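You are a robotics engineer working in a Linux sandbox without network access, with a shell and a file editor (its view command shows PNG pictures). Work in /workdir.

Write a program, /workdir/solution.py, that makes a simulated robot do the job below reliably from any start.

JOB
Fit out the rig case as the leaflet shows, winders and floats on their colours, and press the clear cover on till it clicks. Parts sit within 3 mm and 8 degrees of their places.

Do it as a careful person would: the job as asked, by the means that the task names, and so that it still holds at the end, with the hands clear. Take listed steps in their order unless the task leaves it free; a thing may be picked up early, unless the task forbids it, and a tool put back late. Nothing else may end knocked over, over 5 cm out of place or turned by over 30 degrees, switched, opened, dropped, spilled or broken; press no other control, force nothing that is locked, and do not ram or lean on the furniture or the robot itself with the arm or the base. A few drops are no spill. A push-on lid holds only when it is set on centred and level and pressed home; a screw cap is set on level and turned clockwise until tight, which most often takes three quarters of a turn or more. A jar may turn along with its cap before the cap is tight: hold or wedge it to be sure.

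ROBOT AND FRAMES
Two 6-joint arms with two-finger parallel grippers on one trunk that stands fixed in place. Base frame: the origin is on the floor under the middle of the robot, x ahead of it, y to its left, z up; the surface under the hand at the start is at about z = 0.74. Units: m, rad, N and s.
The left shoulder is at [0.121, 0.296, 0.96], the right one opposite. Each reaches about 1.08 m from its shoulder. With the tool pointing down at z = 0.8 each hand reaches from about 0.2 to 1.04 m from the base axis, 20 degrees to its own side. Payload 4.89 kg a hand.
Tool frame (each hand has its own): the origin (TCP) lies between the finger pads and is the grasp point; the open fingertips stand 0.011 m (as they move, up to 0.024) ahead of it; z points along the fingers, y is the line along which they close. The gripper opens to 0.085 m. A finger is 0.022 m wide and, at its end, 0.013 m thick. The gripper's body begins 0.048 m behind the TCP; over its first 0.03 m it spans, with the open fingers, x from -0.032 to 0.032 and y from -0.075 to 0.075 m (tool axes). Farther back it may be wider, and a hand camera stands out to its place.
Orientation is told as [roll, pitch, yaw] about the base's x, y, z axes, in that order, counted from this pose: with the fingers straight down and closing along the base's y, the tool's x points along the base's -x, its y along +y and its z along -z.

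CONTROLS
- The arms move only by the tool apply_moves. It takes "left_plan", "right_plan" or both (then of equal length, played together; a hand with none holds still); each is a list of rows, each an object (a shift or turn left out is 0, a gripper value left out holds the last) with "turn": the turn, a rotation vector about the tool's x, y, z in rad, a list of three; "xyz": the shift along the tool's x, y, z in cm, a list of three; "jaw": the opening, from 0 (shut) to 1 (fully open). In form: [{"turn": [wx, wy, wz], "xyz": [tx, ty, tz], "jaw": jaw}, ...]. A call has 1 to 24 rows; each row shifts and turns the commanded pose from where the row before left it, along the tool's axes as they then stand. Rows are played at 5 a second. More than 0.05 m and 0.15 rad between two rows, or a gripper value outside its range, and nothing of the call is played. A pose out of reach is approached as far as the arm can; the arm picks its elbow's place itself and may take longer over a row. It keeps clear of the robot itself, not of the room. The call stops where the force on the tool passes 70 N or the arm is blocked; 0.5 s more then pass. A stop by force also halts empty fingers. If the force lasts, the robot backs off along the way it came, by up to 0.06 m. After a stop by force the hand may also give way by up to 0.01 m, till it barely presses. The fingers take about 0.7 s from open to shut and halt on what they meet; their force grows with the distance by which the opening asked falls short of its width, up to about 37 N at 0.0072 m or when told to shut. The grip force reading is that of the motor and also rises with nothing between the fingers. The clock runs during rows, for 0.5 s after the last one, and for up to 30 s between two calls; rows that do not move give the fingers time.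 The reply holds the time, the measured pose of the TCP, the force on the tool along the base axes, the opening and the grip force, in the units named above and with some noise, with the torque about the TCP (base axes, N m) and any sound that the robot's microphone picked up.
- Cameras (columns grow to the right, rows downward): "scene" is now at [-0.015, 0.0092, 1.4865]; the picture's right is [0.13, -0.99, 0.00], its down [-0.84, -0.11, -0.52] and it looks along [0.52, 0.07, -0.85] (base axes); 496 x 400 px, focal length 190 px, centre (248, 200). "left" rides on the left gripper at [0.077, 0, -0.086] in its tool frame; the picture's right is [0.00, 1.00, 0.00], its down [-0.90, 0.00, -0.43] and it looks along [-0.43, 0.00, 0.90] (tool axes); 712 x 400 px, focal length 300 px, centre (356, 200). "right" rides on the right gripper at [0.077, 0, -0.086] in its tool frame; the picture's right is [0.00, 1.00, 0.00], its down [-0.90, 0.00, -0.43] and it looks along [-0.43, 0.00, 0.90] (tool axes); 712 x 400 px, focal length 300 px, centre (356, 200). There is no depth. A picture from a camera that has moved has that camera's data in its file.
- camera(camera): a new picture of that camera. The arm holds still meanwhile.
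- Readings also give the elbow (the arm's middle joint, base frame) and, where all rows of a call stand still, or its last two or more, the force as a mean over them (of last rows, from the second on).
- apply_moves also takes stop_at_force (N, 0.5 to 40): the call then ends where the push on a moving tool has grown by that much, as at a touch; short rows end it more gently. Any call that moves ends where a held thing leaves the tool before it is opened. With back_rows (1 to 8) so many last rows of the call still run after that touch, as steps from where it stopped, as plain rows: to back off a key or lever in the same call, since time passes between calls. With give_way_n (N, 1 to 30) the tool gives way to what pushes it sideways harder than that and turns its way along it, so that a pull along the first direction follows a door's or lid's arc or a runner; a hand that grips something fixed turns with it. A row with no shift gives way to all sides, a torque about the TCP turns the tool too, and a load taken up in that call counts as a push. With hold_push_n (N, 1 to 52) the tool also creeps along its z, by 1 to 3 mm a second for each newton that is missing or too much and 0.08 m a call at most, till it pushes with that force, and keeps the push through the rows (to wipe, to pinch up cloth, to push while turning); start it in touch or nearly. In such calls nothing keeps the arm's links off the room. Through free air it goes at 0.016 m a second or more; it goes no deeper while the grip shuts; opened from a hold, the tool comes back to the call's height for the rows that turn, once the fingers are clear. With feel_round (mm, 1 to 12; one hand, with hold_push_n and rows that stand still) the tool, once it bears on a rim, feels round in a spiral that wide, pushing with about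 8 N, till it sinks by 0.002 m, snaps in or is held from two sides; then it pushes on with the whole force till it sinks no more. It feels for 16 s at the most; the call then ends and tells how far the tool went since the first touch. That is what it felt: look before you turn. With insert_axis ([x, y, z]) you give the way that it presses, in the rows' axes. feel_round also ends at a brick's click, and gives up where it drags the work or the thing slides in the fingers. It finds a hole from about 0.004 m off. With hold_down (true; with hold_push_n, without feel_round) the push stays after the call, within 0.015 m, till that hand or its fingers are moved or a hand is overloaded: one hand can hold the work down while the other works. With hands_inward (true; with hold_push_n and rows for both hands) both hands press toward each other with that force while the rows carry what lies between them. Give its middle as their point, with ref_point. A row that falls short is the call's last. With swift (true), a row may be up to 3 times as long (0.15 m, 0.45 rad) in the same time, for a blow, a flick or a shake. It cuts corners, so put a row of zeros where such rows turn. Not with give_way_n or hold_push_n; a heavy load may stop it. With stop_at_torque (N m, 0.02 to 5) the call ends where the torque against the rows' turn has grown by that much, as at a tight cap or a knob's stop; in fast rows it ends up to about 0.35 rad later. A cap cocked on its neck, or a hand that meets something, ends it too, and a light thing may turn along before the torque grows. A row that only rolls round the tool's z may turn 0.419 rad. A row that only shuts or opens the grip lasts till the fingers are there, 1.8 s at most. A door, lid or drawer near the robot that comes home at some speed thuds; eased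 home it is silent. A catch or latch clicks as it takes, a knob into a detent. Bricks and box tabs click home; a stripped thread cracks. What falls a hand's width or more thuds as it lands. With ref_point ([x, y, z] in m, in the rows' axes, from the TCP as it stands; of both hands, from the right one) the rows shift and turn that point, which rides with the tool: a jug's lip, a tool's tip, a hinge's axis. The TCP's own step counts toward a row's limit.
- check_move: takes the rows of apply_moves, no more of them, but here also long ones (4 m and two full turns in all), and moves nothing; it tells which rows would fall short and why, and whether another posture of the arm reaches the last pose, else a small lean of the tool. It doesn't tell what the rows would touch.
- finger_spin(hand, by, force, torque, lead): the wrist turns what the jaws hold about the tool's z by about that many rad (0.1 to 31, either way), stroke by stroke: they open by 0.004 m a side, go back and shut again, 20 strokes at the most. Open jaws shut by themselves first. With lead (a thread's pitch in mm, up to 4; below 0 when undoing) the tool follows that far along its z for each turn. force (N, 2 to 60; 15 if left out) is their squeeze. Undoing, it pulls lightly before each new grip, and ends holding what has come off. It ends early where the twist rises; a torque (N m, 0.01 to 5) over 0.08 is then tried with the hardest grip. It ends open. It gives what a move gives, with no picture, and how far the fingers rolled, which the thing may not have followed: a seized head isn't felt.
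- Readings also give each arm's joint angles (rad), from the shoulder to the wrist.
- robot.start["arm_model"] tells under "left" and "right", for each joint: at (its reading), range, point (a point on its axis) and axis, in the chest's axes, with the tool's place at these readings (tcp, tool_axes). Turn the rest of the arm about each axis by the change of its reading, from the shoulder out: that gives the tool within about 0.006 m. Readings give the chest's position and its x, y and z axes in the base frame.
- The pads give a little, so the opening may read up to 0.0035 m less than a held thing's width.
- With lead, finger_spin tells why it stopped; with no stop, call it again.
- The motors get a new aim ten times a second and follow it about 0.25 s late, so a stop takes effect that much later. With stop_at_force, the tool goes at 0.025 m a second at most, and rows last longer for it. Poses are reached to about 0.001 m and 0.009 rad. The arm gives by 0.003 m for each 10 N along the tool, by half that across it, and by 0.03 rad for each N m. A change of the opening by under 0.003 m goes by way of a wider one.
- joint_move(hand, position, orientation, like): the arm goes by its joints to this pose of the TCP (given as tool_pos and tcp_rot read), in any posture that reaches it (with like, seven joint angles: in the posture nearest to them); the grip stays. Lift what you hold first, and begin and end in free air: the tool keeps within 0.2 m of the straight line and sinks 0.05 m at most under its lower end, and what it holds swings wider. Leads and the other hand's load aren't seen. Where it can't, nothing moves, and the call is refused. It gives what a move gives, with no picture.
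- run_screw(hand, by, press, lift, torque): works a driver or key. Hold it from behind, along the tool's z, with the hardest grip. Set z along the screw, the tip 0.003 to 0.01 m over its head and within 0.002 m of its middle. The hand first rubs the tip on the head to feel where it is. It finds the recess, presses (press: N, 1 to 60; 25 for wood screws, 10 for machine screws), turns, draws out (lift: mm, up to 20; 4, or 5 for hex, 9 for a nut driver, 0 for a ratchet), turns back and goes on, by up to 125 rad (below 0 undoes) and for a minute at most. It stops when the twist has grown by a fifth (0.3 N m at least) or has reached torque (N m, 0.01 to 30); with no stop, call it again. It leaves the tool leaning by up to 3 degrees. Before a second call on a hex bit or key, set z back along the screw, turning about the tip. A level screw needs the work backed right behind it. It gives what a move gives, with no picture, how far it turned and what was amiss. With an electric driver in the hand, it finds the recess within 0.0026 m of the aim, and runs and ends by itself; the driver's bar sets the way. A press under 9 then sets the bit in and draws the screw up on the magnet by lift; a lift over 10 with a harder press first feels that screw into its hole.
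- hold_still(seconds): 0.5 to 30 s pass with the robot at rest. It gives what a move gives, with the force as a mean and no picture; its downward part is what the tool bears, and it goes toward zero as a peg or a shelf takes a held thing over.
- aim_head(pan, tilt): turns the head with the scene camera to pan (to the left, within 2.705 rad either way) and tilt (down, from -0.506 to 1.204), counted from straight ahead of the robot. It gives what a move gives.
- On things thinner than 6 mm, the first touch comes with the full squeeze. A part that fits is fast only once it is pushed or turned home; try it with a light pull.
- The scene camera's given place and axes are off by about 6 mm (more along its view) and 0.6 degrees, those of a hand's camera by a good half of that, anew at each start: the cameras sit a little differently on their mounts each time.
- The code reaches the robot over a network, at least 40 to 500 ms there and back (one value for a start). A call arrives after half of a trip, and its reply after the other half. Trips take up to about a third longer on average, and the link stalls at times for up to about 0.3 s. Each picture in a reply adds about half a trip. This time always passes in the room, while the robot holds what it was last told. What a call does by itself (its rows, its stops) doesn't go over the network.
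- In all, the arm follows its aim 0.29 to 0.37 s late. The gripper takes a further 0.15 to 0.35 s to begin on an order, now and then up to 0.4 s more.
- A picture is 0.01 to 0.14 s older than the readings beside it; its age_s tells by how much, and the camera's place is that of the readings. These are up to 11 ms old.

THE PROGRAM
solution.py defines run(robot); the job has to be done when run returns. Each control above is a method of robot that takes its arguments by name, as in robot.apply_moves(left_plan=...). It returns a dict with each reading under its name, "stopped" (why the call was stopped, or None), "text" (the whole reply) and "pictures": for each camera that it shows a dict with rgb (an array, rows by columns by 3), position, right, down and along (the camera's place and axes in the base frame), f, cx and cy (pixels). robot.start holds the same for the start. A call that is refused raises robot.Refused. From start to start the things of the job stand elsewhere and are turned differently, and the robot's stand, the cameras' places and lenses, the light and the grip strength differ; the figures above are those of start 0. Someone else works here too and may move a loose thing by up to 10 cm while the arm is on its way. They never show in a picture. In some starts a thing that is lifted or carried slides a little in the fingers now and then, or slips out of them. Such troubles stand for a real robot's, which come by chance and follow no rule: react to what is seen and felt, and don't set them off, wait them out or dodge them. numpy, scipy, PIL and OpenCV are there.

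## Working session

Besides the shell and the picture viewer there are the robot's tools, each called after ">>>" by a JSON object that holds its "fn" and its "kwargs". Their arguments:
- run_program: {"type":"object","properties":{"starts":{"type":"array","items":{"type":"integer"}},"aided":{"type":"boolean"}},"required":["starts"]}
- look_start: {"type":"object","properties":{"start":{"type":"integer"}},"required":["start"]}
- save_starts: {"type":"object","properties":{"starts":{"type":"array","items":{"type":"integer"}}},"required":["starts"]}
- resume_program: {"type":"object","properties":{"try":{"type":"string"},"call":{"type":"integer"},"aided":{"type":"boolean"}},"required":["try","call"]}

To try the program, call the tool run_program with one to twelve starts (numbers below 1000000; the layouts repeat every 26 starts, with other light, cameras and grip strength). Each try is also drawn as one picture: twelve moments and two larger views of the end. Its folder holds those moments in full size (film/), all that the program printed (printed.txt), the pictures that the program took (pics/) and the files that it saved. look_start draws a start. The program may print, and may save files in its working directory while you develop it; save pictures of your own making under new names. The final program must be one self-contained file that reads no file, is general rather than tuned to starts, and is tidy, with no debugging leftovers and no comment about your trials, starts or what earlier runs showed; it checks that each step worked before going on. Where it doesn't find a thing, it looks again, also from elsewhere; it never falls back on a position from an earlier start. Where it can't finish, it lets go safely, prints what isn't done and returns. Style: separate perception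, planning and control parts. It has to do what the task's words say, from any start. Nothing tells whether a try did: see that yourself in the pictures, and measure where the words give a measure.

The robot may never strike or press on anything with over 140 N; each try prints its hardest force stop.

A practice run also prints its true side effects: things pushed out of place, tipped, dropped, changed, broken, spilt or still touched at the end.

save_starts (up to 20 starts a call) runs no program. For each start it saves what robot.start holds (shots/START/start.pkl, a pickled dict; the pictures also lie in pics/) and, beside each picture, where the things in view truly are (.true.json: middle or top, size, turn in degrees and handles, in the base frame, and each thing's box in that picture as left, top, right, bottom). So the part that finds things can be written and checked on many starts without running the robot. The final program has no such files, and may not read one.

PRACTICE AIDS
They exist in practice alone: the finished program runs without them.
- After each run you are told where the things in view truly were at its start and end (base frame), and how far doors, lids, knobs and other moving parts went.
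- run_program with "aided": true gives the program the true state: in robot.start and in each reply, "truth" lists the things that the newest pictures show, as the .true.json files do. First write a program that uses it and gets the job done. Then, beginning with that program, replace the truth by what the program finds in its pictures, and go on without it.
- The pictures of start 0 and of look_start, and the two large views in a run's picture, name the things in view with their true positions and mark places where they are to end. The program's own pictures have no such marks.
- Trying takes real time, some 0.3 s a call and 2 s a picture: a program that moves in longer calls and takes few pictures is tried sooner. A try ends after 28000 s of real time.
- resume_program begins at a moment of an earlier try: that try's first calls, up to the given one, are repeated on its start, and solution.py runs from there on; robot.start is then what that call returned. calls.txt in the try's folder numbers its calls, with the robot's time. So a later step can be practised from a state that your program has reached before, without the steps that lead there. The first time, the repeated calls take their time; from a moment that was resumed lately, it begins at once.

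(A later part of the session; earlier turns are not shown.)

```bash
cd /workdir; cat src/a_*.py src/b1*.py src/b2*.py src/b3*.py
```

```text
import functools
import itertools

import cv2
import numpy as np
from scipy.spatial.transform import Rotation

MM = 1e-3
UP = np.array([0.0, 0.0, 1.0])
TOOL_DOWN = np.diag([-1.0, 1.0, -1.0])
HANDS = ("left", "right")


# ---------------------------------------------------------------- geometry

def unit(v):
    v = np.asarray(v, float)
    return v / np.maximum(np.linalg.norm(v, axis=-1, keepdims=True), 1e-12)


def wrap(angle):
    return (angle + np.pi) % (2 * np.pi) - np.pi


def turn(vector):
    """Rotation matrix (or a stack of them) of a rotation vector."""
    return Rotation.from_rotvec(vector).as_matrix()


def turn_vector(matrix):
    return Rotation.from_matrix(matrix).as_rotvec()


def yawed(angle):
    return turn(np.multiply.outer(angle, UP))


def swing(source, target):
    """Rotation vector of the shortest turn from one direction to another."""
    axis = np.cross(source, target)
    sine = np.linalg.norm(axis)
    if sine < 1e-9:
        if np.dot(source, target) > 0:
            return np.zeros(3)
        return np.pi * unit(np.cross(source, np.eye(3)[np.argmin(np.abs(source))]))
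    return axis / sine * np.arctan2(sine, np.dot(source, target))


def angle_between(a, b):
    return float(np.arccos(np.clip(np.dot(unit(a), unit(b)), -1, 1)))


class Pose:
    """A rigid placement: origin p and axes R (as columns)."""

    def __init__(self, p=(0, 0, 0), R=None):
        self.p = np.array(p, float)
        self.R = np.eye(3) if R is None else np.array(R, float)

    def __matmul__(self, other):
        return Pose(self.p + self.R @ other.p, self.R @ other.R)

    def inverse(self):
        return Pose(-self.R.T @ self.p, self.R.T)

    def outward(self, points):
        """Own coordinates to outer ones."""
        return np.asarray(points) @ self.R.T + self.p

    def inward(self, points):
        return (np.asarray(points) - self.p) @ self.R

    def shifted(self, shift):
        return Pose(self.p + shift, self.R)

    def nudged(self, step):
        """Shifted by step[:3] and turned about its origin by step[3:]."""
        return Pose(self.p + step[:3], turn(step[3:]) @ self.R)

    @property
    def axis(self):
        return self.R[:, 2]

    @property
    def yaw(self):
        return float(np.arctan2(self.R[1, 0], self.R[0, 0]))


def level_pose(x, y, z, yaw):
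    return Pose([x, y, z], yawed(yaw))


# ---------------------------------------------------------------- shapes of the things

TABLE = 0.74
FULL_OPENING = 0.085

# The case, in mm from its middle on the table. Rings are x, y, top and outer radius.
CUPS = np.array([[-93.1, -38, 21.5, 11.15], [-56, -38, 21.5, 13.15], [-15, -38, 21.5, 15.15]])
POSTS = np.array([[50, -38, 19.5, 8.1], [92, -38, 19.5, 8.1]])
TUB_RING = np.array([87, 36, 17.5, 25.2])
RINGS = np.vstack([CUPS, POSTS, TUB_RING])
POCKETS = np.array([[-97.0 + 34 * k, 36] for k in range(5)])
POCKET_SIDE = (11.5, 20.0, 22.4)
RIM = (119.8, 71.9, 22.7)


def circle(count):
    angles = np.arange(count) * 2 * np.pi / count
    return np.stack([np.cos(angles), np.sin(angles), np.zeros(count)], 1)


def case_edges():
    """Points on the outer top edges of the case's walls, with their outward directions."""
    points, outward = [], []
    for x, y, top, radius in RINGS:
        rays = circle(int(3 * radius) + 8)
        points.append([x, y, top] + radius * rays)
        outward.append(rays)

    def straight(middle, direction, half, spacing):
        along = np.cross(UP, direction)
        points.append(middle + np.outer(np.arange(-half, half + 0.01, spacing), along))
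        outward.append(np.tile(direction, (len(points[-1]), 1)))

    for sign in (-1.0, 1.0):
        straight([sign * RIM[0], 0, RIM[2]], [sign, 0, 0], 65, 5)
        straight([0, sign * RIM[1], RIM[2]], [0, sign, 0], 115, 5)
        for x, y in POCKETS:
            straight([x + sign * POCKET_SIDE[0], y, POCKET_SIDE[2]], [sign, 0, 0], 16, 4)
    return np.vstack(points) * MM, np.vstack(outward)


def box_corners(low, high):
    return np.array(list(itertools.product(*zip(low, high))), float)


def fingertip_lead(opening):
    """How far the fingertips stand ahead of the TCP at this opening."""
    sine = (opening / 2 - 5.2 * MM) / (57.15 * MM)
    return 24.4 * MM - 57.15 * MM * (1 - np.sqrt(1 - sine ** 2))


def finger_boxes(opening):
    """Boxes (low and high corner, tool frame) round both fingers and their links."""
    pad, tip = opening / 2 / MM, fingertip_lead(opening) / MM
    boxes = [((-11, pad, tip - 6), (11, pad + 10, tip)),
             ((-11, pad, tip - 42), (11, pad + 13, tip - 6)),
             ((-18, max(pad - 6, 0), tip - 58), (18, pad + 33, tip - 40)),
             ((-19, 0, -100), (19, max(pad + 33, 66), tip - 54))]
    mirrored = [((a[0], -b[1], a[2]), (b[0], -a[1], b[2])) for a, b in boxes]
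    return np.array(boxes + mirrored) * MM


def lathe(profile):
    """Points on the rings of a profile of (radius, height) in mm."""
    return np.vstack([radius * circle(40) + [0, 0, height] for radius, height in profile]) * MM


def block(length, width, low, high):
    return box_corners((-length / 2, -width / 2, low), (length / 2, width / 2, high)) * MM


class Shape:
    """A thing's form round its middle: convex pieces, each with the paints that it shows.

    Round things have their axis along z, long ones their length along x."""

    def __init__(self, kind, size, pieces):
        self.kind, self.pieces = kind, pieces
        self.size = np.array(size) * MM
        self.points = np.vstack([points for points, _ in pieces])
        self.reach = np.linalg.norm(self.points, axis=1).max()
        self.round = kind in ("winder", "tub", "sinker", "float")

    def depth(self, axes):
        """How far it reaches below its middle when turned like this."""
        return -(self.points @ axes[2]).min()


def winder(colour):
    profile = [(25.2, -8), (26, -7.2), (26, 7.2), (25.2, 8)]
    return Shape("winder", (52, 52, 16), [(lathe(profile), (colour, "line"))])


def sinker(diameter):
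    radius, half = diameter / 2, 11 + diameter / 2
    profile = [(radius - 1, -half), (radius, 1 - half), (radius, half - 14), (2.5, half - 5)]
    return Shape("sinker", (diameter, diameter, 2 * half), [(lathe(profile), ("lead",))])


def bobber(colour):
    body = [(3, -13), (9, -7.5), (12.4, 1), (12.4, 9), (9, 17.5), (3, 22)]
    return Shape("float", (25, 25, 54), [(lathe(body), (colour,)),
                                         (lathe([(2.5, -27), (2.5, -13)]), ("black",)),
                                         (lathe([(1.5, 22), (1.5, 27)]), ("black",))])


def divider(length):
    return Shape("divider", (length, 4, 42), [(block(length, 4, -21, 21), ("white", "pale"))])


SHAPES = {
    "long divider": divider(231),
    "short divider": divider(65),
    **{f"{colour} winder": winder(colour) for colour in ("red", "orange", "yellow", "green", "blue")},
    "tub": Shape("tub", (42, 42, 34), [(lathe([(21, 10), (21, 17)]), ("blue",)),
                                       (lathe([(20, -17), (20, 10)]), ("white", "pale"))]),
    "small sinker": sinker(14),
    "medium sinker": sinker(18),
    "large sinker": sinker(22),
    "orange float": bobber("orange"),
    "white float": bobber("white"),
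    "cover": Shape("cover", (247, 151, 84), [(block(88, 16, 30, 42), ("black",))]),
}
BOARD = Shape("board", (340, 280, 9), [(block(340, 280, 0, 9), ("wood",))])
BOARD_TOP = TABLE + 9 * MM
HOLDERS = {"long divider": (0.0, 0.02, 0.03), "short divider": (-0.07, -0.105, 0.03)}
LEAFLET_WIDTH, LEAFLET_DEPTH, LEAFLET_HEIGHT = 0.42, 0.19, 0.265

# The board's holders as boxes: middle x and y, half length, half width and top, in mm.
BOARD_FIXTURES = ([(x, 95, 12.5, 25, 27) for x in (-110, -55, 0, 55, 110)]
                  + [(x, -38, 8.5, 8.5, 27) for x in (-64, 128)]
                  + [(x, -38, radius, radius, 19) for x, radius in ((-128, 13), (0, 11), (64, 15))]
                  + [(x, 20, 8, 7, 26) for x in (-110, 110)]
                  + [(-70, -105, 35, 7, 26)])
CASE_BLOCK = block(247, 151, 0, 24)
COVER_BLOCK = block(247, 151, -42, 20)
CASE_FLOOR = 5
WINDER_COLOURS = ("red", "orange", "yellow", "green", "blue")
FLOAT_COLOURS = ("orange", "white")
SINKERS = ("small sinker", "medium sinker", "large sinker")
SHORT_FALL = {"small sinker": 7.5 * MM, "medium sinker": 3.5 * MM}


def upright(shape):
    """The axes of a thing that stands as it does in the case."""
    return turn([0, np.pi / 2, 0]) if shape.kind == "winder" else np.eye(3)


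def bulk(name):
    """Points round all of a thing, also where it is clear."""
    return np.vstack([COVER_BLOCK, SHAPES[name].points]) if name == "cover" else SHAPES[name].points


def seats(pocket_colours, post_colours):
    """Each thing's place in the case, given the colours of the pockets and posts in their order."""
    spots = {"long divider": (0, 0), "short divider": (17.5, -35), "tub": TUB_RING[:2], "cover": (0, 0),
             **dict(zip(SINKERS, CUPS[:, :2])),
             **{f"{colour} winder": spot for colour, spot in zip(pocket_colours, POCKETS)},
             **{f"{colour} float": spot for colour, spot in zip(post_colours, POSTS[:, :2])}}
    places = {}
    for name, spot in spots.items():
        shape = SHAPES[name]
        axes = yawed(np.pi / 2) if name == "short divider" else upright(shape)
        height = (shape.size[2] / 2 + 21 * MM if name == "cover" else shape.depth(axes) + CASE_FLOOR * MM)
        places[name] = Pose([*np.multiply(spot, MM), height], axes)
    return places
```

```bash
cd /workdir; cat src/c1*.py src/c2*.py src/c3*.py
```

```text
# ---------------------------------------------------------------- perception: cameras

TABLE_GREENNESS = 0.04


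def above(value, limit, width):
    return np.clip((value - limit) / width + 0.5, 0, 1)


def below(value, limit, width):
    return 1 - above(value, limit, width)


def greenness(red, blue):
    return -0.77 * red - 0.64 * blue


def warmth(red, blue):
    return 0.64 * red - 0.77 * blue


def grey(red, blue):
    return below(np.abs(warmth(red, blue) - 0.03), 0.22, 0.1) * below(np.abs(greenness(red, blue)), 0.13, 0.06)


def neutral(red, blue):
    return grey(red, blue) * below(greenness(red, blue), 0.018, 0.022)


PAINTS = {
    "red": lambda r, b, v: above(r, 0.6, 0.3) * above(b + 0.42 * r, 0, 0.15),
    "orange": lambda r, b, v: above(r, 0.47, 0.14) * below(b + 0.42 * r, 0, 0.15),
    "yellow": lambda r, b, v: below(b, -0.8, 0.25) * below(np.abs(r - 0.13), 0.3, 0.12),
    "green": lambda r, b, v: below(r, -0.4, 0.3) * below(b - 0.5 * r, 0, 0.15),
    "blue": lambda r, b, v: above(b, 0.3, 0.2) * below(r, -0.05, 0.1),
    "line": lambda r, b, v: below(r, -0.4, 0.3) * above(b - 0.5 * r, 0, 0.15) * below(b, 0.2, 0.2),
    "wood": lambda r, b, v: below(np.abs(r - 0.27), 0.15, 0.06) * below(np.abs(b + 0.47), 0.25, 0.08),
    "table": lambda r, b, v: grey(r, b) * above(greenness(r, b), 0.015, 0.015) * below(v, 1.45, 0.2),
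    "white": lambda r, b, v: np.maximum(grey(r, b) * above(v, 1.35, 0.3),
                                        grey(r, b) * above(warmth(r, b) - 2 * greenness(r, b), 0.025, 0.05) * above(v, 0.9, 0.3)),
    "pale": lambda r, b, v: neutral(r, b) * above(v, 0.65, 0.3),
    "lead": lambda r, b, v: (below(np.log(v) + 8 * greenness(r, b) + 0.6 * warmth(r, b), -0.24, 0.64)
                             * below(np.hypot(r, b), 0.4, 0.2)),
    "black": lambda r, b, v: below(np.hypot(r, b), 0.5, 0.3) * below(v, 0.62, 0.25),
}


class Camera:
    """A hand camera: its place on the tool and its white balance, both refined on the case."""

    def __init__(self, picture, tool):
        axes = np.array([picture["right"], picture["down"], picture["along"]]).T
        self.given = tool.inverse() @ Pose(picture["position"], turn(turn_vector(axes)))
        self.mount = self.given
        self.gains = np.ones(3, np.float32)


class View:
    """One picture of a hand camera, with the pose and opening of the hand that took it."""

    def __init__(self, picture, camera, tool, opening):
        self.raw = np.asarray(picture["rgb"])
        self.focal = picture["f"]
        self.middle = np.array([picture["cx"], picture["cy"]]) - 0.5
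        self.camera, self.tool, self.opening = camera, tool, opening
        self.maps = {}

    @property
    def pose(self):
        return self.tool @ self.camera.mount

    def rgb(self):
        return self.raw.astype(np.float32) * self.camera.gains

    def brightness(self):
        return np.log(self.raw.max(2).astype(np.float32) + 10)

    def tones(self):
        """Red and blue against green (as logarithms), and brightness against the work surface."""
        smooth = cv2.GaussianBlur(self.rgb, (0, 0), 0.7) + 4
        red, blue = (cv2.GaussianBlur(np.log(smooth[..., k] / smooth[..., 1]), (0, 0), 0.6) for k in (0, 2))
        value = smooth.max(2)
        table = (PAINTS["table"](red, blue, 1) * self.clear > 0.3)
        surface = table | (PAINTS["wood"](red, blue, 1) * self.clear > 0.5)
        level = np.median(value[surface] if surface.mean() > 0.03 else value[self.clear > 0])
        if table.mean() > 0.08:
            tint = np.clip(np.median(greenness(red, blue)[table]) - TABLE_GREENNESS, -0.015, 0.02)
            red, blue = red + 0.77 * tint, blue + 0.64 * tint
        return red, blue, value / level

    def glints(self):
        """How strongly (0 to 1) a small bright spot shines at or next to each pixel."""
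        spots = np.minimum(*(cv2.morphologyEx(self.brightness, cv2.MORPH_TOPHAT, np.ones(line))
                             for line in ((1, 9), (9, 1))))
        return np.clip(cv2.GaussianBlur(cv2.dilate(spots, np.ones((5, 5))), (0, 0), 1) / 0.5, 0, 1)

    def paint(self, *names):
        """How well (0 to 1) each pixel matches one of these paints."""
        if names not in self.maps:
            self.maps[names] = np.minimum(sum(PAINTS[name](*self.tones) for name in names), 1)
        return self.maps[names]

    def clear(self):
        """1 where the picture isn't taken up by the hand's own fingers."""
        fingers = [self.tool.outward(box_corners(*box)) for box in finger_boxes(self.opening)]
        return 1 - self.covered(fingers, 4)

    def covered(self, bodies, margin):
        """1 in and round the outlines of convex bodies, each given by its corner points."""
        mask = np.zeros(self.raw.shape[:2], np.float32)
        for corners in bodies:
            outline = cv2.convexHull(np.round(self.project(corners)).astype(np.int32))
            cv2.fillConvexPoly(mask, outline, 1)
        return cv2.dilate(mask, np.ones((2 * margin + 1,) * 2, np.uint8))

    def project(self, points):
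        local = self.pose.inward(points)
        return self.focal * local[..., :2] / np.maximum(local[..., 2:], 0.01) + self.middle

    def sample(self, image, pixels):
        """The image's values at the pixels; 0 outside of it."""
        form = pixels.shape[:-1] + image.shape[2:]
        if pixels.size == 0:
            return np.zeros(form, np.float32)
        grid = pixels.astype(np.float32).reshape(-1, *pixels.shape[-2:])
        return cv2.remap(image, grid, None, cv2.INTER_LINEAR).reshape(form)

    def at(self, image, points):
        return self.sample(image, self.project(points))

    def slopes(self, points, normals):
        """How far each point's pixel moves along its normal for a shift of the point."""
        pose = self.pose
        local = pose.inward(points)
        along = -(normals * local[:, :2]).sum(1) / local[:, 2]
        return (np.column_stack([normals, along]) * self.focal / local[:, 2:]) @ pose.R.T


def floor_grid(low, high, height, step):
    """Points of a level grid, indexed by y and x."""
    x, y = np.meshgrid(np.arange(low[0], high[0], step), np.arange(low[1], high[1], step))
    return np.stack([x, y, np.full_like(x, height)], -1)


def best_offsets(strength, offsets, reach, merit=1.0):
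    """Place, index and height of each row's best peak, preferring those near the middle."""
    peaks = np.zeros(strength.shape, bool)
    peaks[:, 1:-1] = (strength[:, 1:-1] >= strength[:, :-2]) & (strength[:, 1:-1] > strength[:, 2:])
    nearness = np.exp(-0.5 * (offsets / (0.8 * reach)) ** 2)
    best = (peaks * np.sqrt(np.maximum(strength, 0)) * merit * nearness).argmax(1)
    index = np.arange(len(best)), best.clip(1, len(offsets) - 2)
    before, peak, after = (strength[index[0], index[1] + k] for k in (-1, 0, 1))
    between = np.clip((before - after) / np.minimum(2 * (before - 2 * peak + after), -1e-6), -1, 1)
    return offsets[best] + between * (offsets[1] - offsets[0]), index, peak * peaks[index]


def robust_step(jacobian, misses, scale, stiffness, strain):
    """Gauss-Newton step on the misses, with springs of this stiffness against the strain."""
    step = np.zeros(jacobian.shape[1])
    for _ in range(4):
        weighted = jacobian.T / (1 + ((misses - jacobian @ step) / scale) ** 2)
        step = np.linalg.solve(weighted @ jacobian + np.diag(stiffness),
                               weighted @ misses - stiffness * strain)
    return step


# ---------------------------------------------------------------- perception: the case

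CASE_POINTS, CASE_OUTWARD = case_edges()


def spot_case(views, low, high):
    """The level pose within these bounds at which the case's walls best match bright ridges."""
    step, half = 2 * MM, 75
    grid = floor_grid(np.subtract(low, half * step), np.add(high, half * step), TABLE + 21 * MM, step)
    ridges = 0
    for view in views:
        flat = view.at(view.brightness, grid)
        seen = cv2.erode(view.at(view.clear, grid), np.ones((7, 7), np.uint8))
        contrast = cv2.GaussianBlur(flat, (0, 0), 0.6) - cv2.GaussianBlur(flat, (0, 0), 2.0)
        ridges = ridges + seen * np.tanh(contrast / 0.08)
    best = (-np.inf, None)
    for yaw in np.radians(np.arange(0, 360, 2)):
        crests = (CASE_POINTS - 1.5 * MM * CASE_OUTWARD) @ yawed(yaw).T
        columns, rows = np.round(crests[:, :2] / step).astype(int).T + half
        template = np.zeros((2 * half + 1,) * 2, np.float32)
        np.add.at(template, (rows, columns), 1)
        _, score, _, (column, row) = cv2.minMaxLoc(cv2.matchTemplate(ridges, template, cv2.TM_CCORR))
        if score > best[0]:
            best = score, level_pose(*grid[row + half, column + half, :2], TABLE, yaw)
    return best[1]


def match_case(view, case, clear, reach):
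    """The case's edge points in sight: those met in the picture, where, and along which normals."""
    points, outward = case.outward(CASE_POINTS), CASE_OUTWARD @ case.R.T
    pixels = view.project(points)
    along = view.project(points + 1e-4 * np.cross(UP, outward)) - pixels
    normals = unit(along[:, ::-1] * [-1, 1])
    offsets = np.arange(-reach - 0.5, reach + 0.51, 0.25)
    profile = view.sample(view.brightness, pixels[:, None] + offsets[:, None] * normals[:, None])
    misses, _, drop = best_offsets(profile[:, :-4] - profile[:, 4:], offsets[2:-2], reach)
    sighted = view.sample(clear, pixels) > 0.99
    met = sighted & (drop > 0.05)
    return CASE_POINTS[met], (pixels + misses[:, None] * normals)[met], normals[met], sighted.sum()


def fit_case(views, guesses, bodies=(), calibrate=False):
    """The case's pose from a guess for each view, and the share of its edges that are met.

    With calibrate, the camera's mount is fitted along with it."""
    camera, case = views[0].camera, guesses[0]
    clears = [view.clear * (1 - view.covered(bodies, 2)) for view in views]
    stiffness = np.r_[1, 1, 1e12, 1e12, 1e12, 1, np.full(6, 1e4 if calibrate else 1e12)]
    for reach, scale in ((5, 4), (4, 2), (3, 1), (3, 0.6), (2, 0.4), (2, 0.4)):
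        rows, misses, sighted = [], [], 0
        for view, guess, clear in zip(views, guesses, clears):
            own, pixels, normals, count = match_case(view, guess, clear, reach)
            points = case.outward(own)
            slopes = view.slopes(points, normals)
            rows.append(np.hstack([slopes, np.cross(points - case.p, slopes), -slopes @ view.tool.R,
                                   -np.cross(points - view.pose.p, slopes) @ view.tool.R]))
            misses.append(((pixels - view.project(points)) * normals).sum(1))
            sighted += count
        misses = np.concatenate(misses)
        strain = np.r_[np.zeros(6), camera.mount.p - camera.given.p,
                       turn_vector(camera.mount.R @ camera.given.R.T)] * calibrate
        step = robust_step(np.vstack(rows), misses, scale, stiffness, strain)
        case = level_pose(*(case.p + step[:3])[:2], TABLE, case.yaw + step[5])
        guesses = [case] * len(views)
        if calibrate:
            camera.mount = camera.mount.nudged(step[6:])
    return case, np.sum(np.abs(misses) < 0.8) / max(sighted, 150)


def white_balance(views, case):
    """Gains that make the bare floor of the empty case grey."""
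    floor = case.outward(floor_grid((-0.1, -0.018), (0.1, 0.005), CASE_FLOOR * MM, 3 * MM).reshape(-1, 3))
    colours = [view.at(view.raw.astype(np.float32), floor)[view.at(view.clear, floor) > 0.99] for view in views]
    colour = np.median(np.vstack(colours), 0)
    return (colour.mean() / colour).astype(np.float32)


def read_colours(views, case):
    """The colours of the case's pockets and of its posts, in their order."""
    def best_order(colours, marks):
        shown = np.array([[np.mean([view.at(view.paint(colour), case.outward(mark * MM)) for view in views])
                           for colour in colours] for mark in marks])
        order = max(itertools.permutations(range(len(colours))), key=lambda order: shown[range(len(order)), order].sum())
        return [colours[k] for k in order]

    pocket_floor = floor_grid((-6, -15), (7, 16), CASE_FLOOR, 3).reshape(-1, 3)
    return (best_order(WINDER_COLOURS, [pocket_floor + [x, y, 0] for x, y in POCKETS]),
            best_order(FLOAT_COLOURS, [6 * circle(16) + post[:3] for post in POSTS]))


# ---------------------------------------------------------------- perception: the other things

def outline(view, shape, pose, spacing):
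    """For each piece the points along its visible outline, with their normals in the picture."""
    loops = []
    for own, paints in shape.pieces:
        points = pose.outward(own)
        pixels = view.project(points)
        order = cv2.convexHull(pixels.astype(np.float32), returnPoints=False)[:, 0]
        loop = np.r_[order, order[0]]
        sides = np.diff(pixels[loop], axis=0)
        marks = np.r_[0, np.cumsum(np.linalg.norm(sides, axis=1))]
        at = np.linspace(0, marks[-1], int(np.clip(marks[-1] / spacing, 8, 250)), endpoint=False) + 0.01
        side = (np.searchsorted(marks, at) - 1).clip(0, len(order) - 1)
        samples = np.stack([np.interp(at, marks, points[loop, k]) for k in range(3)], 1)
        distance = np.linalg.norm(points.mean(0) - view.pose.p)
        loops.append((distance, samples, side, pixels[order], unit(sides[:, ::-1] * [1, -1]), paints))
    for distance, samples, side, _, normals, paints in loops:
        shown = np.ones(len(samples), bool)
        if shape.kind == "winder":
            shown &= np.abs(pose.inward(samples)[:, 2]) > 3.5 * MM
        for other, _, _, corners, facing, _ in loops:
            if other < distance:
                shown &= (view.project(samples) @ facing.T - (corners * facing).sum(1)).max(1) > 1
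        yield samples[shown], normals[side[shown]], paints


def match_outline(view, clear, shape, pose, reach, floor):
    """Where the picture has the thing's outline: points, slopes, misses and how sure each is."""
    scale = view.focal / max(np.linalg.norm(pose.p - view.pose.p), 0.05)
    reach = max(2.0, reach * scale)
    offsets = np.arange(-np.ceil(reach) - 2, np.ceil(reach) + 2.01, 0.5)
    for points, normals, paints in outline(view, shape, pose, 2):
        pixels = view.project(points)
        sighted = (view.sample(clear, pixels) > 0.99) & (points[:, 2] > floor)
        if sighted.sum() < 2:
            continue
        points, normals = points[sighted], normals[sighted]
        lines = pixels[sighted, None] + offsets[:, None] * normals[:, None]
        colour, paint = view.sample(view.rgb, lines), view.sample(view.paint(*paints), lines)
        colour = cv2.blur(colour, (1, 3))
        inner, outer = colour[:, 3:-5], colour[:, 5:-3]
        contrast = np.linalg.norm(outer - inner, axis=2) / ((outer + inner).max(2) / 2 + 15)
        merit = (0.1 + 0.9 * paint[:, :-8]) * (1 - 0.7 * paint[:, 8:]) * view.sample(clear, lines)[:, 4:-4]
        misses, index, strength = best_offsets(contrast, offsets[4:-4], reach, merit)
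        yield points, view.slopes(points, normals), misses, merit[index] * np.minimum(strength / 0.09, 1)


# How firmly a fit is tied to its guess: along, then about, the three axes.
LOOSE = np.array([1e3, 1e3, 1e3, 3.0, 3.0, 3.0])
RESTING = np.array([1e3, 1e3, 1e12, 1e9, 1e9, 3.0])
LEVEL = np.array([1e3, 1e3, 1e3, 1e9, 1e9, 3.0])
FAR, NEAR = (7, 5, 3, 2, 1.2), (2.5, 1.5, 1.2, 1.2)


def fit_shape(sights, shape, guess, stiffness, reaches, axes=np.eye(3), floor=0.0):
    """How well (0 to 1) the thing's outline meets the views near the guess, and at which pose.

    Sights are views with their masks. Reaches (mm) tell how far edges are sought in each round."""
    pose, score = guess, 0.0
    for reach in reaches:
        matches = [match for view, clear in sights
                   for match in match_outline(view, clear, shape, pose, reach * MM, floor)]
        if not matches:
            return 0.0, guess
        points, slopes, misses, sure = (np.concatenate(column) for column in zip(*matches))
        rows = np.hstack([slopes @ axes, np.cross(points - pose.p, slopes) @ axes])
        strain = np.r_[(pose.p - guess.p) @ axes, turn_vector(pose.R @ guess.R.T) @ axes]
        weight = np.sqrt(sure)
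        step = robust_step(rows * weight[:, None], misses * weight, 0.4 * reach, stiffness, strain)
        pose = pose.nudged(np.r_[axes @ step[:3], axes @ step[3:]])
        score = np.sum(sure / (1 + (misses - rows @ step) ** 4)) / max(len(sure), 30)
    return score, pose


def slide_shape(sights, shape, guess, span, step=2 * MM):
    """Slide the guess level to where its outline best parts its paint from the rest."""
    shifts = floor_grid([-span] * 2, [span + step / 2] * 2, 0, step).reshape(-1, 3)
    gain, count = np.zeros(len(shifts)), np.zeros(len(shifts))
    for view, clear in sights:
        points, normals, paints = next(outline(view, shape, guess, 6))
        moved = view.project(guess.p + shifts) - view.project(guess.p)
        pixels = view.project(points) + moved[:, None]
        band = normals * max(1.5, 1.8 * MM * view.focal / np.linalg.norm(guess.p - view.pose.p))
        paint, sighted = view.paint(*paints), view.sample(clear, pixels)
        inner = 0.5 * (view.sample(paint, pixels - band) + view.sample(paint, pixels - 2 * band))
        gain += (sighted * (inner - 0.8 * view.sample(paint, pixels + band))).sum(1) / max(len(points), 1)
        count += sighted.sum(1) / max(len(points), 1)
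        if shape.kind == "sinker" and span > 0:
            eye = view.project(guess.outward([0, 0, shape.size[2] / 2 - 2.5 * MM]))
            gain += 0.3 * view.sample(view.glints, eye + moved)
    scores = gain / np.maximum(count, 0.7 * len(sights))
    return scores.max(), guess.shifted(shifts[scores.argmax()])


def eye_glint(sights, shape, pose):
    """How clearly (0 to 1) a sinker's metal eye shines where this pose has it."""
    eye = pose.outward([[0, 0, shape.size[2] / 2 - 2.5 * MM]])
    return float(np.mean([view.at(view.glints * clear, eye) for view, clear in sights]))


def rate(sights, shape, fit):
    """A fit's score with the paint inside the outline, and a sinker's eye, counted in."""
    score, pose = fit
    score = 0.6 * score + 0.4 * slide_shape(sights, shape, pose, 0)[0]
    if shape.kind == "sinker":
        score = 0.75 * score + 0.25 * eye_glint(sights, shape, pose)
    return score * (1 if len(sights) > 1 else 0.8), pose


def ranked(fits):
    return sorted(fits, key=lambda fit: -fit[0])


def best_of(fits):
    return max(fits, key=lambda fit: fit[0], default=(0.0, None))


def presence(views, paints, grid):
    """Share of the views in which each point of the grid shows these paints."""
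    seen = sum(view.at(view.clear, grid) for view in views)
    painted = sum(view.at(view.paint(*paints) * view.clear, grid) for view in views)
    return painted / np.maximum(seen, min(len(views), 1.5))


def patches(views, paints, low, high, height, radius, count):
    """Middles of the likeliest patches of these paints and of about this radius."""
    step = 2 * MM
    grid = floor_grid(np.subtract(low, 0.04), np.add(high, 0.04), height, step)
    share = presence(views, paints, grid) ** 2
    size = radius / step
    stand_out = cv2.GaussianBlur(share, (0, 0), 0.6 * size) - cv2.GaussianBlur(share, (0, 0), 2 * size)
    peaks = stand_out == cv2.dilate(stand_out, np.ones((2 * int(size) + 3,) * 2, np.uint8))
    peaks &= (stand_out > 0.06) & (grid[..., :2] > low).all(2) & (grid[..., :2] < high).all(2)
    return grid[peaks][np.argsort(-stand_out[peaks])[:count]]


def spot_oblongs(views, paints, low, high, height, size, border, step):
    """Level poses, well apart, at which an oblong of these paints stands out from its border."""
    half = int(np.hypot(*size) / 2 / step + border / step) + 1
    grid = floor_grid(np.subtract(low, half * step), np.add(high, half * step), height, step)
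    share = presence(views, paints, grid)
    cells = floor_grid([-half] * 2, [half + 1] * 2, 0, 1) * step
    yaws, scores = np.radians(np.arange(-90, 90, 2)), []
    for yaw in yaws:
        beyond = (np.abs(cells @ yawed(yaw))[..., :2] - np.divide(size, 2)).max(2)
        inside, round_it = beyond < step / 2, (beyond > step) & (beyond < step + border)
        template = (inside / inside.sum() - round_it / round_it.sum()).astype(np.float32)
        scores.append(cv2.matchTemplate(share, template, cv2.TM_CCORR))
    best, turned = np.max(scores, 0), np.argmax(scores, 0)
    poses = []
    while best.max() > 0.25 and len(poses) < 3:
        row, column = np.unravel_index(best.argmax(), best.shape)
        poses.append(level_pose(*grid[row + half, column + half], yaws[turned[row, column]]))
        cv2.circle(best, (int(column), int(row)), int(0.6 * size[0] / step), 0, -1)
    return poses
```

```bash
cd /workdir; cat src/c4*.py src/d_*.py src/e1*.py
```

```text
# ---------------------------------------------------------------- perception: the scene

WORK_AREA = np.array([[0.14, -0.6], [0.95, 0.6]])
FOUND = {"winder": 0.55, "tub": 0.45, "float": 0.33, "sinker": 0.3, "divider": 0.4, "cover": 0.35}


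def around(point, radius):
    return np.subtract(point[:2], radius), np.add(point[:2], radius)


def lying(count, span, tilt=np.pi / 2):
    return [yawed(yaw) @ turn([0, tilt, 0]) for yaw in np.arange(count) * span / count]


def find_board(views):
    """The board that has the long divider in its holder."""
    sights = [(view, view.clear) for view in views]
    fits = []
    for rough in spot_oblongs(views, ("wood",), *WORK_AREA, BOARD_TOP, BOARD.size[:2], 0.03, 0.005):
        _, pose = fit_shape(sights, BOARD, Pose([*rough.p[:2], TABLE], rough.R), RESTING, (12,) + FAR)
        for board in (pose, pose @ Pose(R=yawed(np.pi))):
            held = [slide_shape(sights, SHAPES[name], board @ Pose(place), 0.01)[0]
                    for name, place in HOLDERS.items()]
            fits.append((np.mean(held), board))
    score, board = best_of(fits)
    return board if score > 0.2 else None


def find_leaflet(views, board):
    """The middle of the foot of the leaflet that leans behind the board, x running along it."""
    step = 4 * MM
    cells = floor_grid((-0.3, 0.14), (0.65, 0.55), 0, step)
    grid = board.outward(cells)
    white = sum(view.at(view.paint("white") * view.clear, grid) for view in views)
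    table = sum(view.at(view.paint("table") * view.clear, grid) for view in views)
    paper = cv2.morphologyEx((white > table + 0.3).astype(np.float32), cv2.MORPH_CLOSE, np.ones((5, 5)))
    bare = (table > white + 0.3).astype(np.float32)
    half = int(LEAFLET_WIDTH / 2 / step) + 12
    own = floor_grid([-half] * 2, [half + 1] * 2, 0, 1) * step
    fits = []
    for yaw in np.radians(np.arange(-20, 21, 1)):
        x, y, _ = np.moveaxis(own @ yawed(yaw), -1, 0)
        sheet = (np.abs(x) < LEAFLET_WIDTH / 2) & (y > 0) & (y < 0.03)
        border = (np.abs(x) < LEAFLET_WIDTH / 2 + 0.03) & (np.abs(y) < 0.03) & ~sheet
        template = (sheet / sheet.sum() - border / border.sum()).astype(np.float32)
        scores = cv2.filter2D(paper - bare, -1, template, borderType=cv2.BORDER_CONSTANT)
        _, score, _, (column, row) = cv2.minMaxLoc(scores)
        fits.append((score, board @ Pose(cells[row, column], yawed(yaw))))
    score, leaflet = best_of(fits)
    return leaflet if score > 0.5 else None


class Scene:
    """What is known of the table: the case, the board, the leaflet and the loose things."""

    def __init__(self):
        self.case = self.board = self.leaflet = None
        self.poses, self.seats, self.seated = {}, {}, []

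    def move_case(self, case):
        """Give the case a new pose, and with it the things that sit in it."""
        self.case = case
        self.poses.update({name: case @ self.seats[name] for name in self.seated})

    def bodies(self, without=()):
        """The convex pieces of the known things."""
        return [pose.outward(points) for name, pose in self.poses.items() if name not in without
                for points, _ in SHAPES[name].pieces]

    def sights(self, views, point, without=()):
        """The nearest views that show this point, each with a mask of what doesn't hide it."""
        showing = [view for view in views if view.at(view.clear, point + 0.015 * circle(8)).mean() > 0.3]
        bodies = [body for body in self.bodies(without) if np.linalg.norm(body.mean(0) - point) < 0.15]
        sights = []
        for view in sorted(showing, key=lambda view: np.linalg.norm(view.pose.p - point))[:4]:
            eye = view.pose.p
            nearer = [body for body in bodies
                      if np.linalg.norm(body - eye, axis=1).min() < np.linalg.norm(point - eye)]
            sights.append((view, view.clear * (1 - view.covered(nearer, 1))))
        return sights

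    def off_board(self, points):
        """How far points lie outside of the board's edge, seen from above."""
        return (np.abs(self.board.inward(points))[..., :2] - BOARD.size[:2] / 2).max(-1)

    def supports(self, point):
        """Heights of the surfaces that a thing near this point may rest on."""
        beyond = self.off_board(point)
        return [TABLE] * bool(beyond > -0.015) + [BOARD_TOP] * bool(beyond < 0.015)

    def plausible(self, shape, pose):
        """Whether a thing at this pose neither sinks into the table or board nor floats over them."""
        points = pose.outward(shape.points)
        beyond = self.off_board(points)
        if (points[:, 2] < np.where(beyond < -3 * MM, BOARD_TOP, TABLE) - 4 * MM).any():
            return False
        if self.off_board(pose.p) < 2 * MM or self.in_case(pose.p, 0.005):
            return True
        return points[:, 2].min() < TABLE + 5 * MM

    def taken(self, point, without=()):
        """Whether this point lies within a known thing or the leaflet."""
        if self.leaflet is not None:
            x, y, _ = self.leaflet.inward(point)
            if abs(x) < LEAFLET_WIDTH / 2 + 0.01 and y > 0:
                return True
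        return any((np.abs(pose.inward(point)) < SHAPES[name].size / 2 + MM).all()
                   for name, pose in self.poses.items() if name not in without)

    def on_table(self, views, point):
        """Whether the point is in the case or has table or board round it."""
        ring = np.array([*point[:2], TABLE]) + 0.035 * circle(24)
        return self.in_case(point) or presence(views, ("table", "wood"), ring).mean() > 0.25

    def in_case(self, point, margin=0.0):
        return bool((np.abs(self.case.inward(point)[:2]) < np.array(RIM[:2]) * MM + margin).all())

    def fit_round(self, name, sights, point):
        """The best fit of a round part near this point: standing, lying or leaning."""
        shape = SHAPES[name]
        attitudes = [np.eye(3)] + (lying(9, np.pi) if shape.kind == "winder" else lying(12, 2 * np.pi))
        guesses = [Pose([*point[:2], height + shape.depth(axes)], axes)
                   for axes in attitudes for height in self.supports(point)]
        slid = [slide_shape(sights, shape, guess, 0.016) for guess in guesses]
        if best_of(slid)[0] < 0.15:
            return 0.0, None

        def best_fit(starts, stiffness, reaches):
            fits = [fit_shape(sights, shape, pose, stiffness, reaches) for pose in starts]
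            return best_of(rate(sights, shape, fit) for fit in fits if self.plausible(shape, fit[1]))

        starts = [pose for _, pose in ranked(slid) if self.plausible(shape, pose)][:4] + [slid[0][1]]
        resting = best_fit(starts, RESTING, FAR[2:] + (1.2,))
        if resting[0] < 0.7 and shape.kind in ("winder", "tub"):
            starts += [slide_shape(sights, shape, Pose(point, axes), 0.016)[1]
                       for axes in lying(8, 2 * np.pi, np.pi / 4)]
        free = best_fit(starts, LOOSE, FAR)
        doubt = {"winder": 0.0, "tub": 0.02}.get(shape.kind, 0.08)
        return free if free[0] > resting[0] + doubt else resting

    def search_round(self, views, name, low, high, without):
        """Fits of a round part within the bounds."""
        shape = SHAPES[name]
        radius = {"winder": 0.016, "tub": 0.018, "float": 0.011, "sinker": 0.008}[shape.kind]
        height = TABLE + {"tub": 0.038, "float": 0.034}.get(shape.kind, 0.022)
        points = [point for point in patches(views, shape.pieces[0][1][:1], low, high, height, radius, 40)
                  if not self.in_case(point, 0.005) and not self.taken(point, without) and self.on_table(views, point)]
        sighted = [(self.sights(views, point, without), point) for point in points[:9 if radius < 0.015 else 3]]
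        return [self.fit_round(name, sights, point) for sights, point in sighted if sights]

    def search_upright(self, views, name, low, high):
        """Fits of a divider or the cover within the bounds."""
        shape = SHAPES[name]
        corners, paints = shape.pieces[0]
        fits = []
        for height in ([TABLE] if shape.kind == "cover" else [BOARD_TOP]):
            top = height + shape.size[2]
            for rough in spot_oblongs(views, paints[:1], low, high, top, np.ptp(corners, axis=0)[:2], 0.012, 0.002):
                guess = rough.shifted(-shape.size[2] / 2 * UP)
                fits.append(self.refit(name, views, guess))
        return fits

    def search(self, views, names, low, high):
        """Fits (score, pose, name) of these things within the bounds."""
        return [(score, pose, name) for name in names for score, pose in
                (self.search_round(views, name, low, high, names) if SHAPES[name].round
                 else self.search_upright(views, name, low, high)) if pose is not None]

    def refit(self, name, views, guess, floor=0.0):
        """The fit of a thing near its guessed pose."""
        shape = SHAPES[name]
        sights = self.sights(views, guess.outward(shape.pieces[0][0].mean(0)), [name])
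        stiffness = LOOSE if shape.kind in ("winder", "tub") else RESTING if shape.round else LEVEL
        fit = fit_shape(sights, shape, guess, stiffness, FAR[1:], floor=floor)
        return rate(sights, shape, fit) if shape.round and sights else fit

    def refresh(self, views, point, without):
        """Refine the poses of the loose things near a point."""
        for name, guess in self.poses.items():
            if name != without and name not in self.seated and np.linalg.norm(guess.p - point) < 0.1:
                score, pose = self.refit(name, views, guess)
                if score > 0.6:
                    self.poses[name] = pose

    def assign(self, names, fits):
        """Give each of these things its best fit that no better one claims; the rest are unknown."""
        for name in names:
            self.poses.pop(name, None)
        for score, pose, name in ranked(fits):
            if name not in self.poses and score > FOUND[SHAPES[name].kind] and not self.taken(pose.p):
                self.poses[name] = pose


# ---------------------------------------------------------------- planning: the arm

def gap_to(points, start, end):
    """Least distance of each row of points from a segment, or from that row's own segment."""
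    start, along = np.atleast_2d(start)[:, None], np.atleast_2d(end - start)[:, None]
    share = (((points - start) * along).sum(2) / (along ** 2).sum(2)).clip(0, 1)
    return np.linalg.norm(points - start - share[..., None] * along, axis=2).min(1)


class Kinematics:
    """Forward and inverse kinematics of one arm, in the posture it starts in."""

    def __init__(self, model, chest):
        ranges = np.array(model["range"])
        self.live = np.flatnonzero(ranges[:, 1] > ranges[:, 0])
        self.low, self.high = ranges[self.live].T
        self.home = np.array(model["at"])[self.live]
        self.points = chest.outward(np.array(model["point"])[self.live])
        self.axes = unit(np.array(model["axis"])[self.live] @ chest.R.T)
        self.tcp = chest.outward(model["tcp"])
        self.tool_axes = chest.R @ np.array(model["tool_axes"]).T
        self.foot = self.points[0]

    def forward(self, q):
        """Tool places and axes, joint points and joint axes for rows of joint angles."""
        R = np.broadcast_to(np.eye(3), (len(q), 3, 3))
        t = np.zeros((len(q), 3))
        points, axes = [], []
        for j in range(6):
            points.append(R @ self.points[j] + t)
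            axes.append(R @ self.axes[j])
            R = R @ turn(np.outer(q[:, j] - self.home[j], self.axes[j]))
            t = points[-1] - R @ self.points[j]
        return R @ self.tcp + t, R @ self.tool_axes, np.stack(points, 1), np.stack(axes, 1)

    def inverse(self, poses):
        """Joint angles for the poses, and how far (rad) each stays inside the arm's limits."""
        places = np.array([pose.p for pose in poses])
        frames = np.array([pose.R for pose in poses])
        bearing = lambda p: np.arctan2(p[..., 1] - self.foot[1], p[..., 0] - self.foot[0])
        q = np.tile(self.home, (len(poses), 1))
        q[:, 0] += self.axes[0, 2] * wrap(bearing(places) - bearing(self.tcp))
        _, R, _, axes = self.forward(q)
        rest = turn_vector(frames @ R.transpose(0, 2, 1))
        q[:, 5] += (rest * axes[:, 5]).sum(1)
        for _ in range(20):
            p, R, points, axes = self.forward(q)
            error = np.hstack([places - p, 0.3 * turn_vector(frames @ R.transpose(0, 2, 1))])
            miss = np.linalg.norm(error, axis=1)
            if miss.max() < 1e-4:
                break
            J = np.concatenate([np.cross(axes, p[:, None] - points), 0.3 * axes], 2)
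            step = np.linalg.solve(J @ J.transpose(0, 2, 1) + 1e-4 * np.eye(6),
                                   J @ error[..., None])[..., 0]
            q += step / np.maximum(1, np.abs(step).max(1, keepdims=True) / 0.5)
        q[:, 5] = wrap(q[:, 5])
        room = np.minimum(q - self.low, self.high - q).min(1)
        room = np.minimum.reduce([room, (q[:, 2] - 0.45) / 2, q[:, 4] - 0.3, np.pi - 0.3 - q[:, 4],
                                  8 * self.body_gap(points, p)])
        return q, np.where(miss < 1e-3, room, -1.0)

    def body_gap(self, joints, tcp):
        """How far wrist and hand keep from the upper arm, the shoulders and the beam under them."""
        wrist = np.stack([joints[:, 4], (joints[:, 4] + joints[:, 5]) / 2, joints[:, 5]], 1)
        hand = np.stack([tcp + share * (joints[:, 5] - tcp) for share in (0.2, 0.45, 0.7)], 1)
        both, across = np.concatenate([wrist, hand], 1), self.foot * [1, -1, 1]
        return np.minimum.reduce([
            gap_to(wrist, joints[:, 1], joints[:, 2] + joints[:, 1] - joints[:, 0]) - 0.146,
            gap_to(both, across, across * [0.7, 0.68, 1]) - 0.182,
            gap_to(hand, self.foot - 0.16 * UP, self.foot) - 0.17,
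            gap_to(both, self.foot - 0.26 * UP, across - 0.26 * UP) - 0.193])

    def path(self, start, q_start, goal):
        """Poses along a straight line to the goal, turning the way the wrist can."""
        q_goal = self.inverse([goal])[0][0]
        tilts = [swing(-UP, pose.axis) for pose in (start, goal)]
        yaws = [Pose(R=turn(-tilt) @ pose.R @ TOOL_DOWN.T).yaw
                for tilt, pose in zip(tilts, (start, goal))]
        change = q_goal - q_start
        by_joints = change[0] * self.axes[0, 2] + change[5] * self.axes[5, 2]
        spin = by_joints + wrap(yaws[1] - yaws[0] - by_joints)
        angle = np.hypot(spin, np.linalg.norm(tilts[1] - tilts[0]))
        count = int(max(1, np.ceil(np.linalg.norm(goal.p - start.p) / 0.045), np.ceil(angle / 0.125)))
        return [Pose(start.p + s * (goal.p - start.p),
                     turn(tilts[0] + s * (tilts[1] - tilts[0])) @ yawed(yaws[0] + s * spin) @ TOOL_DOWN)
                for s in np.arange(1, count + 1) / count]


# ---------------------------------------------------------------- planning: free room

HAND_BODY = np.array([((-32, -45, -100), (32, 45, -48)), ((-52, -17, -116), (-30, 17, -79)),
                      ((30, -16, -116), (97, 16, -82)), ((-36, -36, -200), (36, 36, -100))]) * MM
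WRIST_RADIUS = 0.07


def box_surface(low, high, spacing):
    lines = [np.linspace(a, b, int(np.ceil((b - a) / spacing)) + 1) for a, b in zip(low, high)]
    points = np.stack(np.meshgrid(*lines), -1).reshape(-1, 3)
    return points[(np.isclose(points, low) | np.isclose(points, high)).any(1)]


@functools.cache
def hand_surface(opening_mm):
    """Points (tool frame) all over the hand at this opening."""
    fingers = finger_boxes(opening_mm * MM)
    return np.vstack([box_surface(*box, (3 if box[1, 2] > -0.02 else 6) * MM) for box in fingers]
                     + [box_surface(*box, 9 * MM) for box in HAND_BODY])


def hand_corners(opening):
    return np.vstack([box_corners(*box) for box in (*finger_boxes(opening), *HAND_BODY)])


def obstacles(scene, without):
    """Convex bodies round all that is known to stand on the table."""
    bodies = [scene.case.outward(CASE_BLOCK), scene.board.outward(BOARD.points)] + scene.bodies(without)
    bodies += [scene.board.outward(block(2 * length, 2 * width, 0, top) + [x * MM, y * MM, 0])
               for x, y, length, width, top in BOARD_FIXTURES]
    if "cover" in scene.poses and "cover" not in without:
        bodies.append(scene.poses["cover"].outward(COVER_BLOCK))
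    if scene.leaflet is not None:
        for share in np.arange(0, 1, 0.05):
            half = LEAFLET_WIDTH / 2 + (0.01 if share < 0.3 else 0.8)
            corners = box_corners((-half, share * LEAFLET_DEPTH - 0.005, 0),
                                  (half, LEAFLET_DEPTH + 0.1, (share + 0.05) * LEAFLET_HEIGHT))
            bodies.append(scene.leaflet.outward(corners))
    return bodies


class Terrain:
    """How high things stand on the table, in mm on a 1 mm grid, widened by each of the margins."""

    CORNER, CELLS = np.array([-0.1, -0.9]), (1800, 1400)
    MARGINS = (1, 2, 3, 5, 8)

    def __init__(self, bodies):
        heights = np.zeros(self.CELLS, np.uint8)
        for corners in sorted(bodies, key=lambda corners: corners[:, 2].max()):
            hull = cv2.convexHull(np.round((corners[:, :2] - self.CORNER) / MM).astype(np.int32))
            cv2.fillConvexPoly(heights, hull, int(np.clip((corners[:, 2].max() - TABLE) / MM + 0.5, 0, 255)))
        self.heights = heights
        self.widened = [cv2.dilate(heights, cv2.getStructuringElement(cv2.MORPH_ELLIPSE, (2 * margin + 1,) * 2))
                        for margin in self.MARGINS]
        self.coarse = cv2.dilate(heights, np.ones((2 * int(WRIST_RADIUS / MM),) * 2, np.uint8))

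    def level(self, heights, points):
        cells = np.round((points[..., :2] - self.CORNER) / MM).astype(int)
        return TABLE + MM * heights[cells[..., 1].clip(0, self.CELLS[0] - 1), cells[..., 0].clip(0, self.CELLS[1] - 1)]

    def room(self, points):
        """The widest margin (mm) by which the points keep clear, when lowered to their place."""
        points = points[points[:, 2] < self.level(self.widened[-1], points) + 0.8 * MM]
        room = 0
        for margin, heights in zip(self.MARGINS, self.widened):
            if (points[:, 2] < self.level(heights, points) + 0.8 * MM).any():
                break
            room = margin
        return room

    def clears_wrist(self, joints):
        """For rows of joint points: whether forearm and wrist stay over everything."""
        points = np.concatenate([joints[:, 3:], (joints[:, 2:3] + joints[:, 3:4]) / 2], 1)
        return (points[..., 2] - WRIST_RADIUS > self.level(self.coarse, points)).all(1)
```

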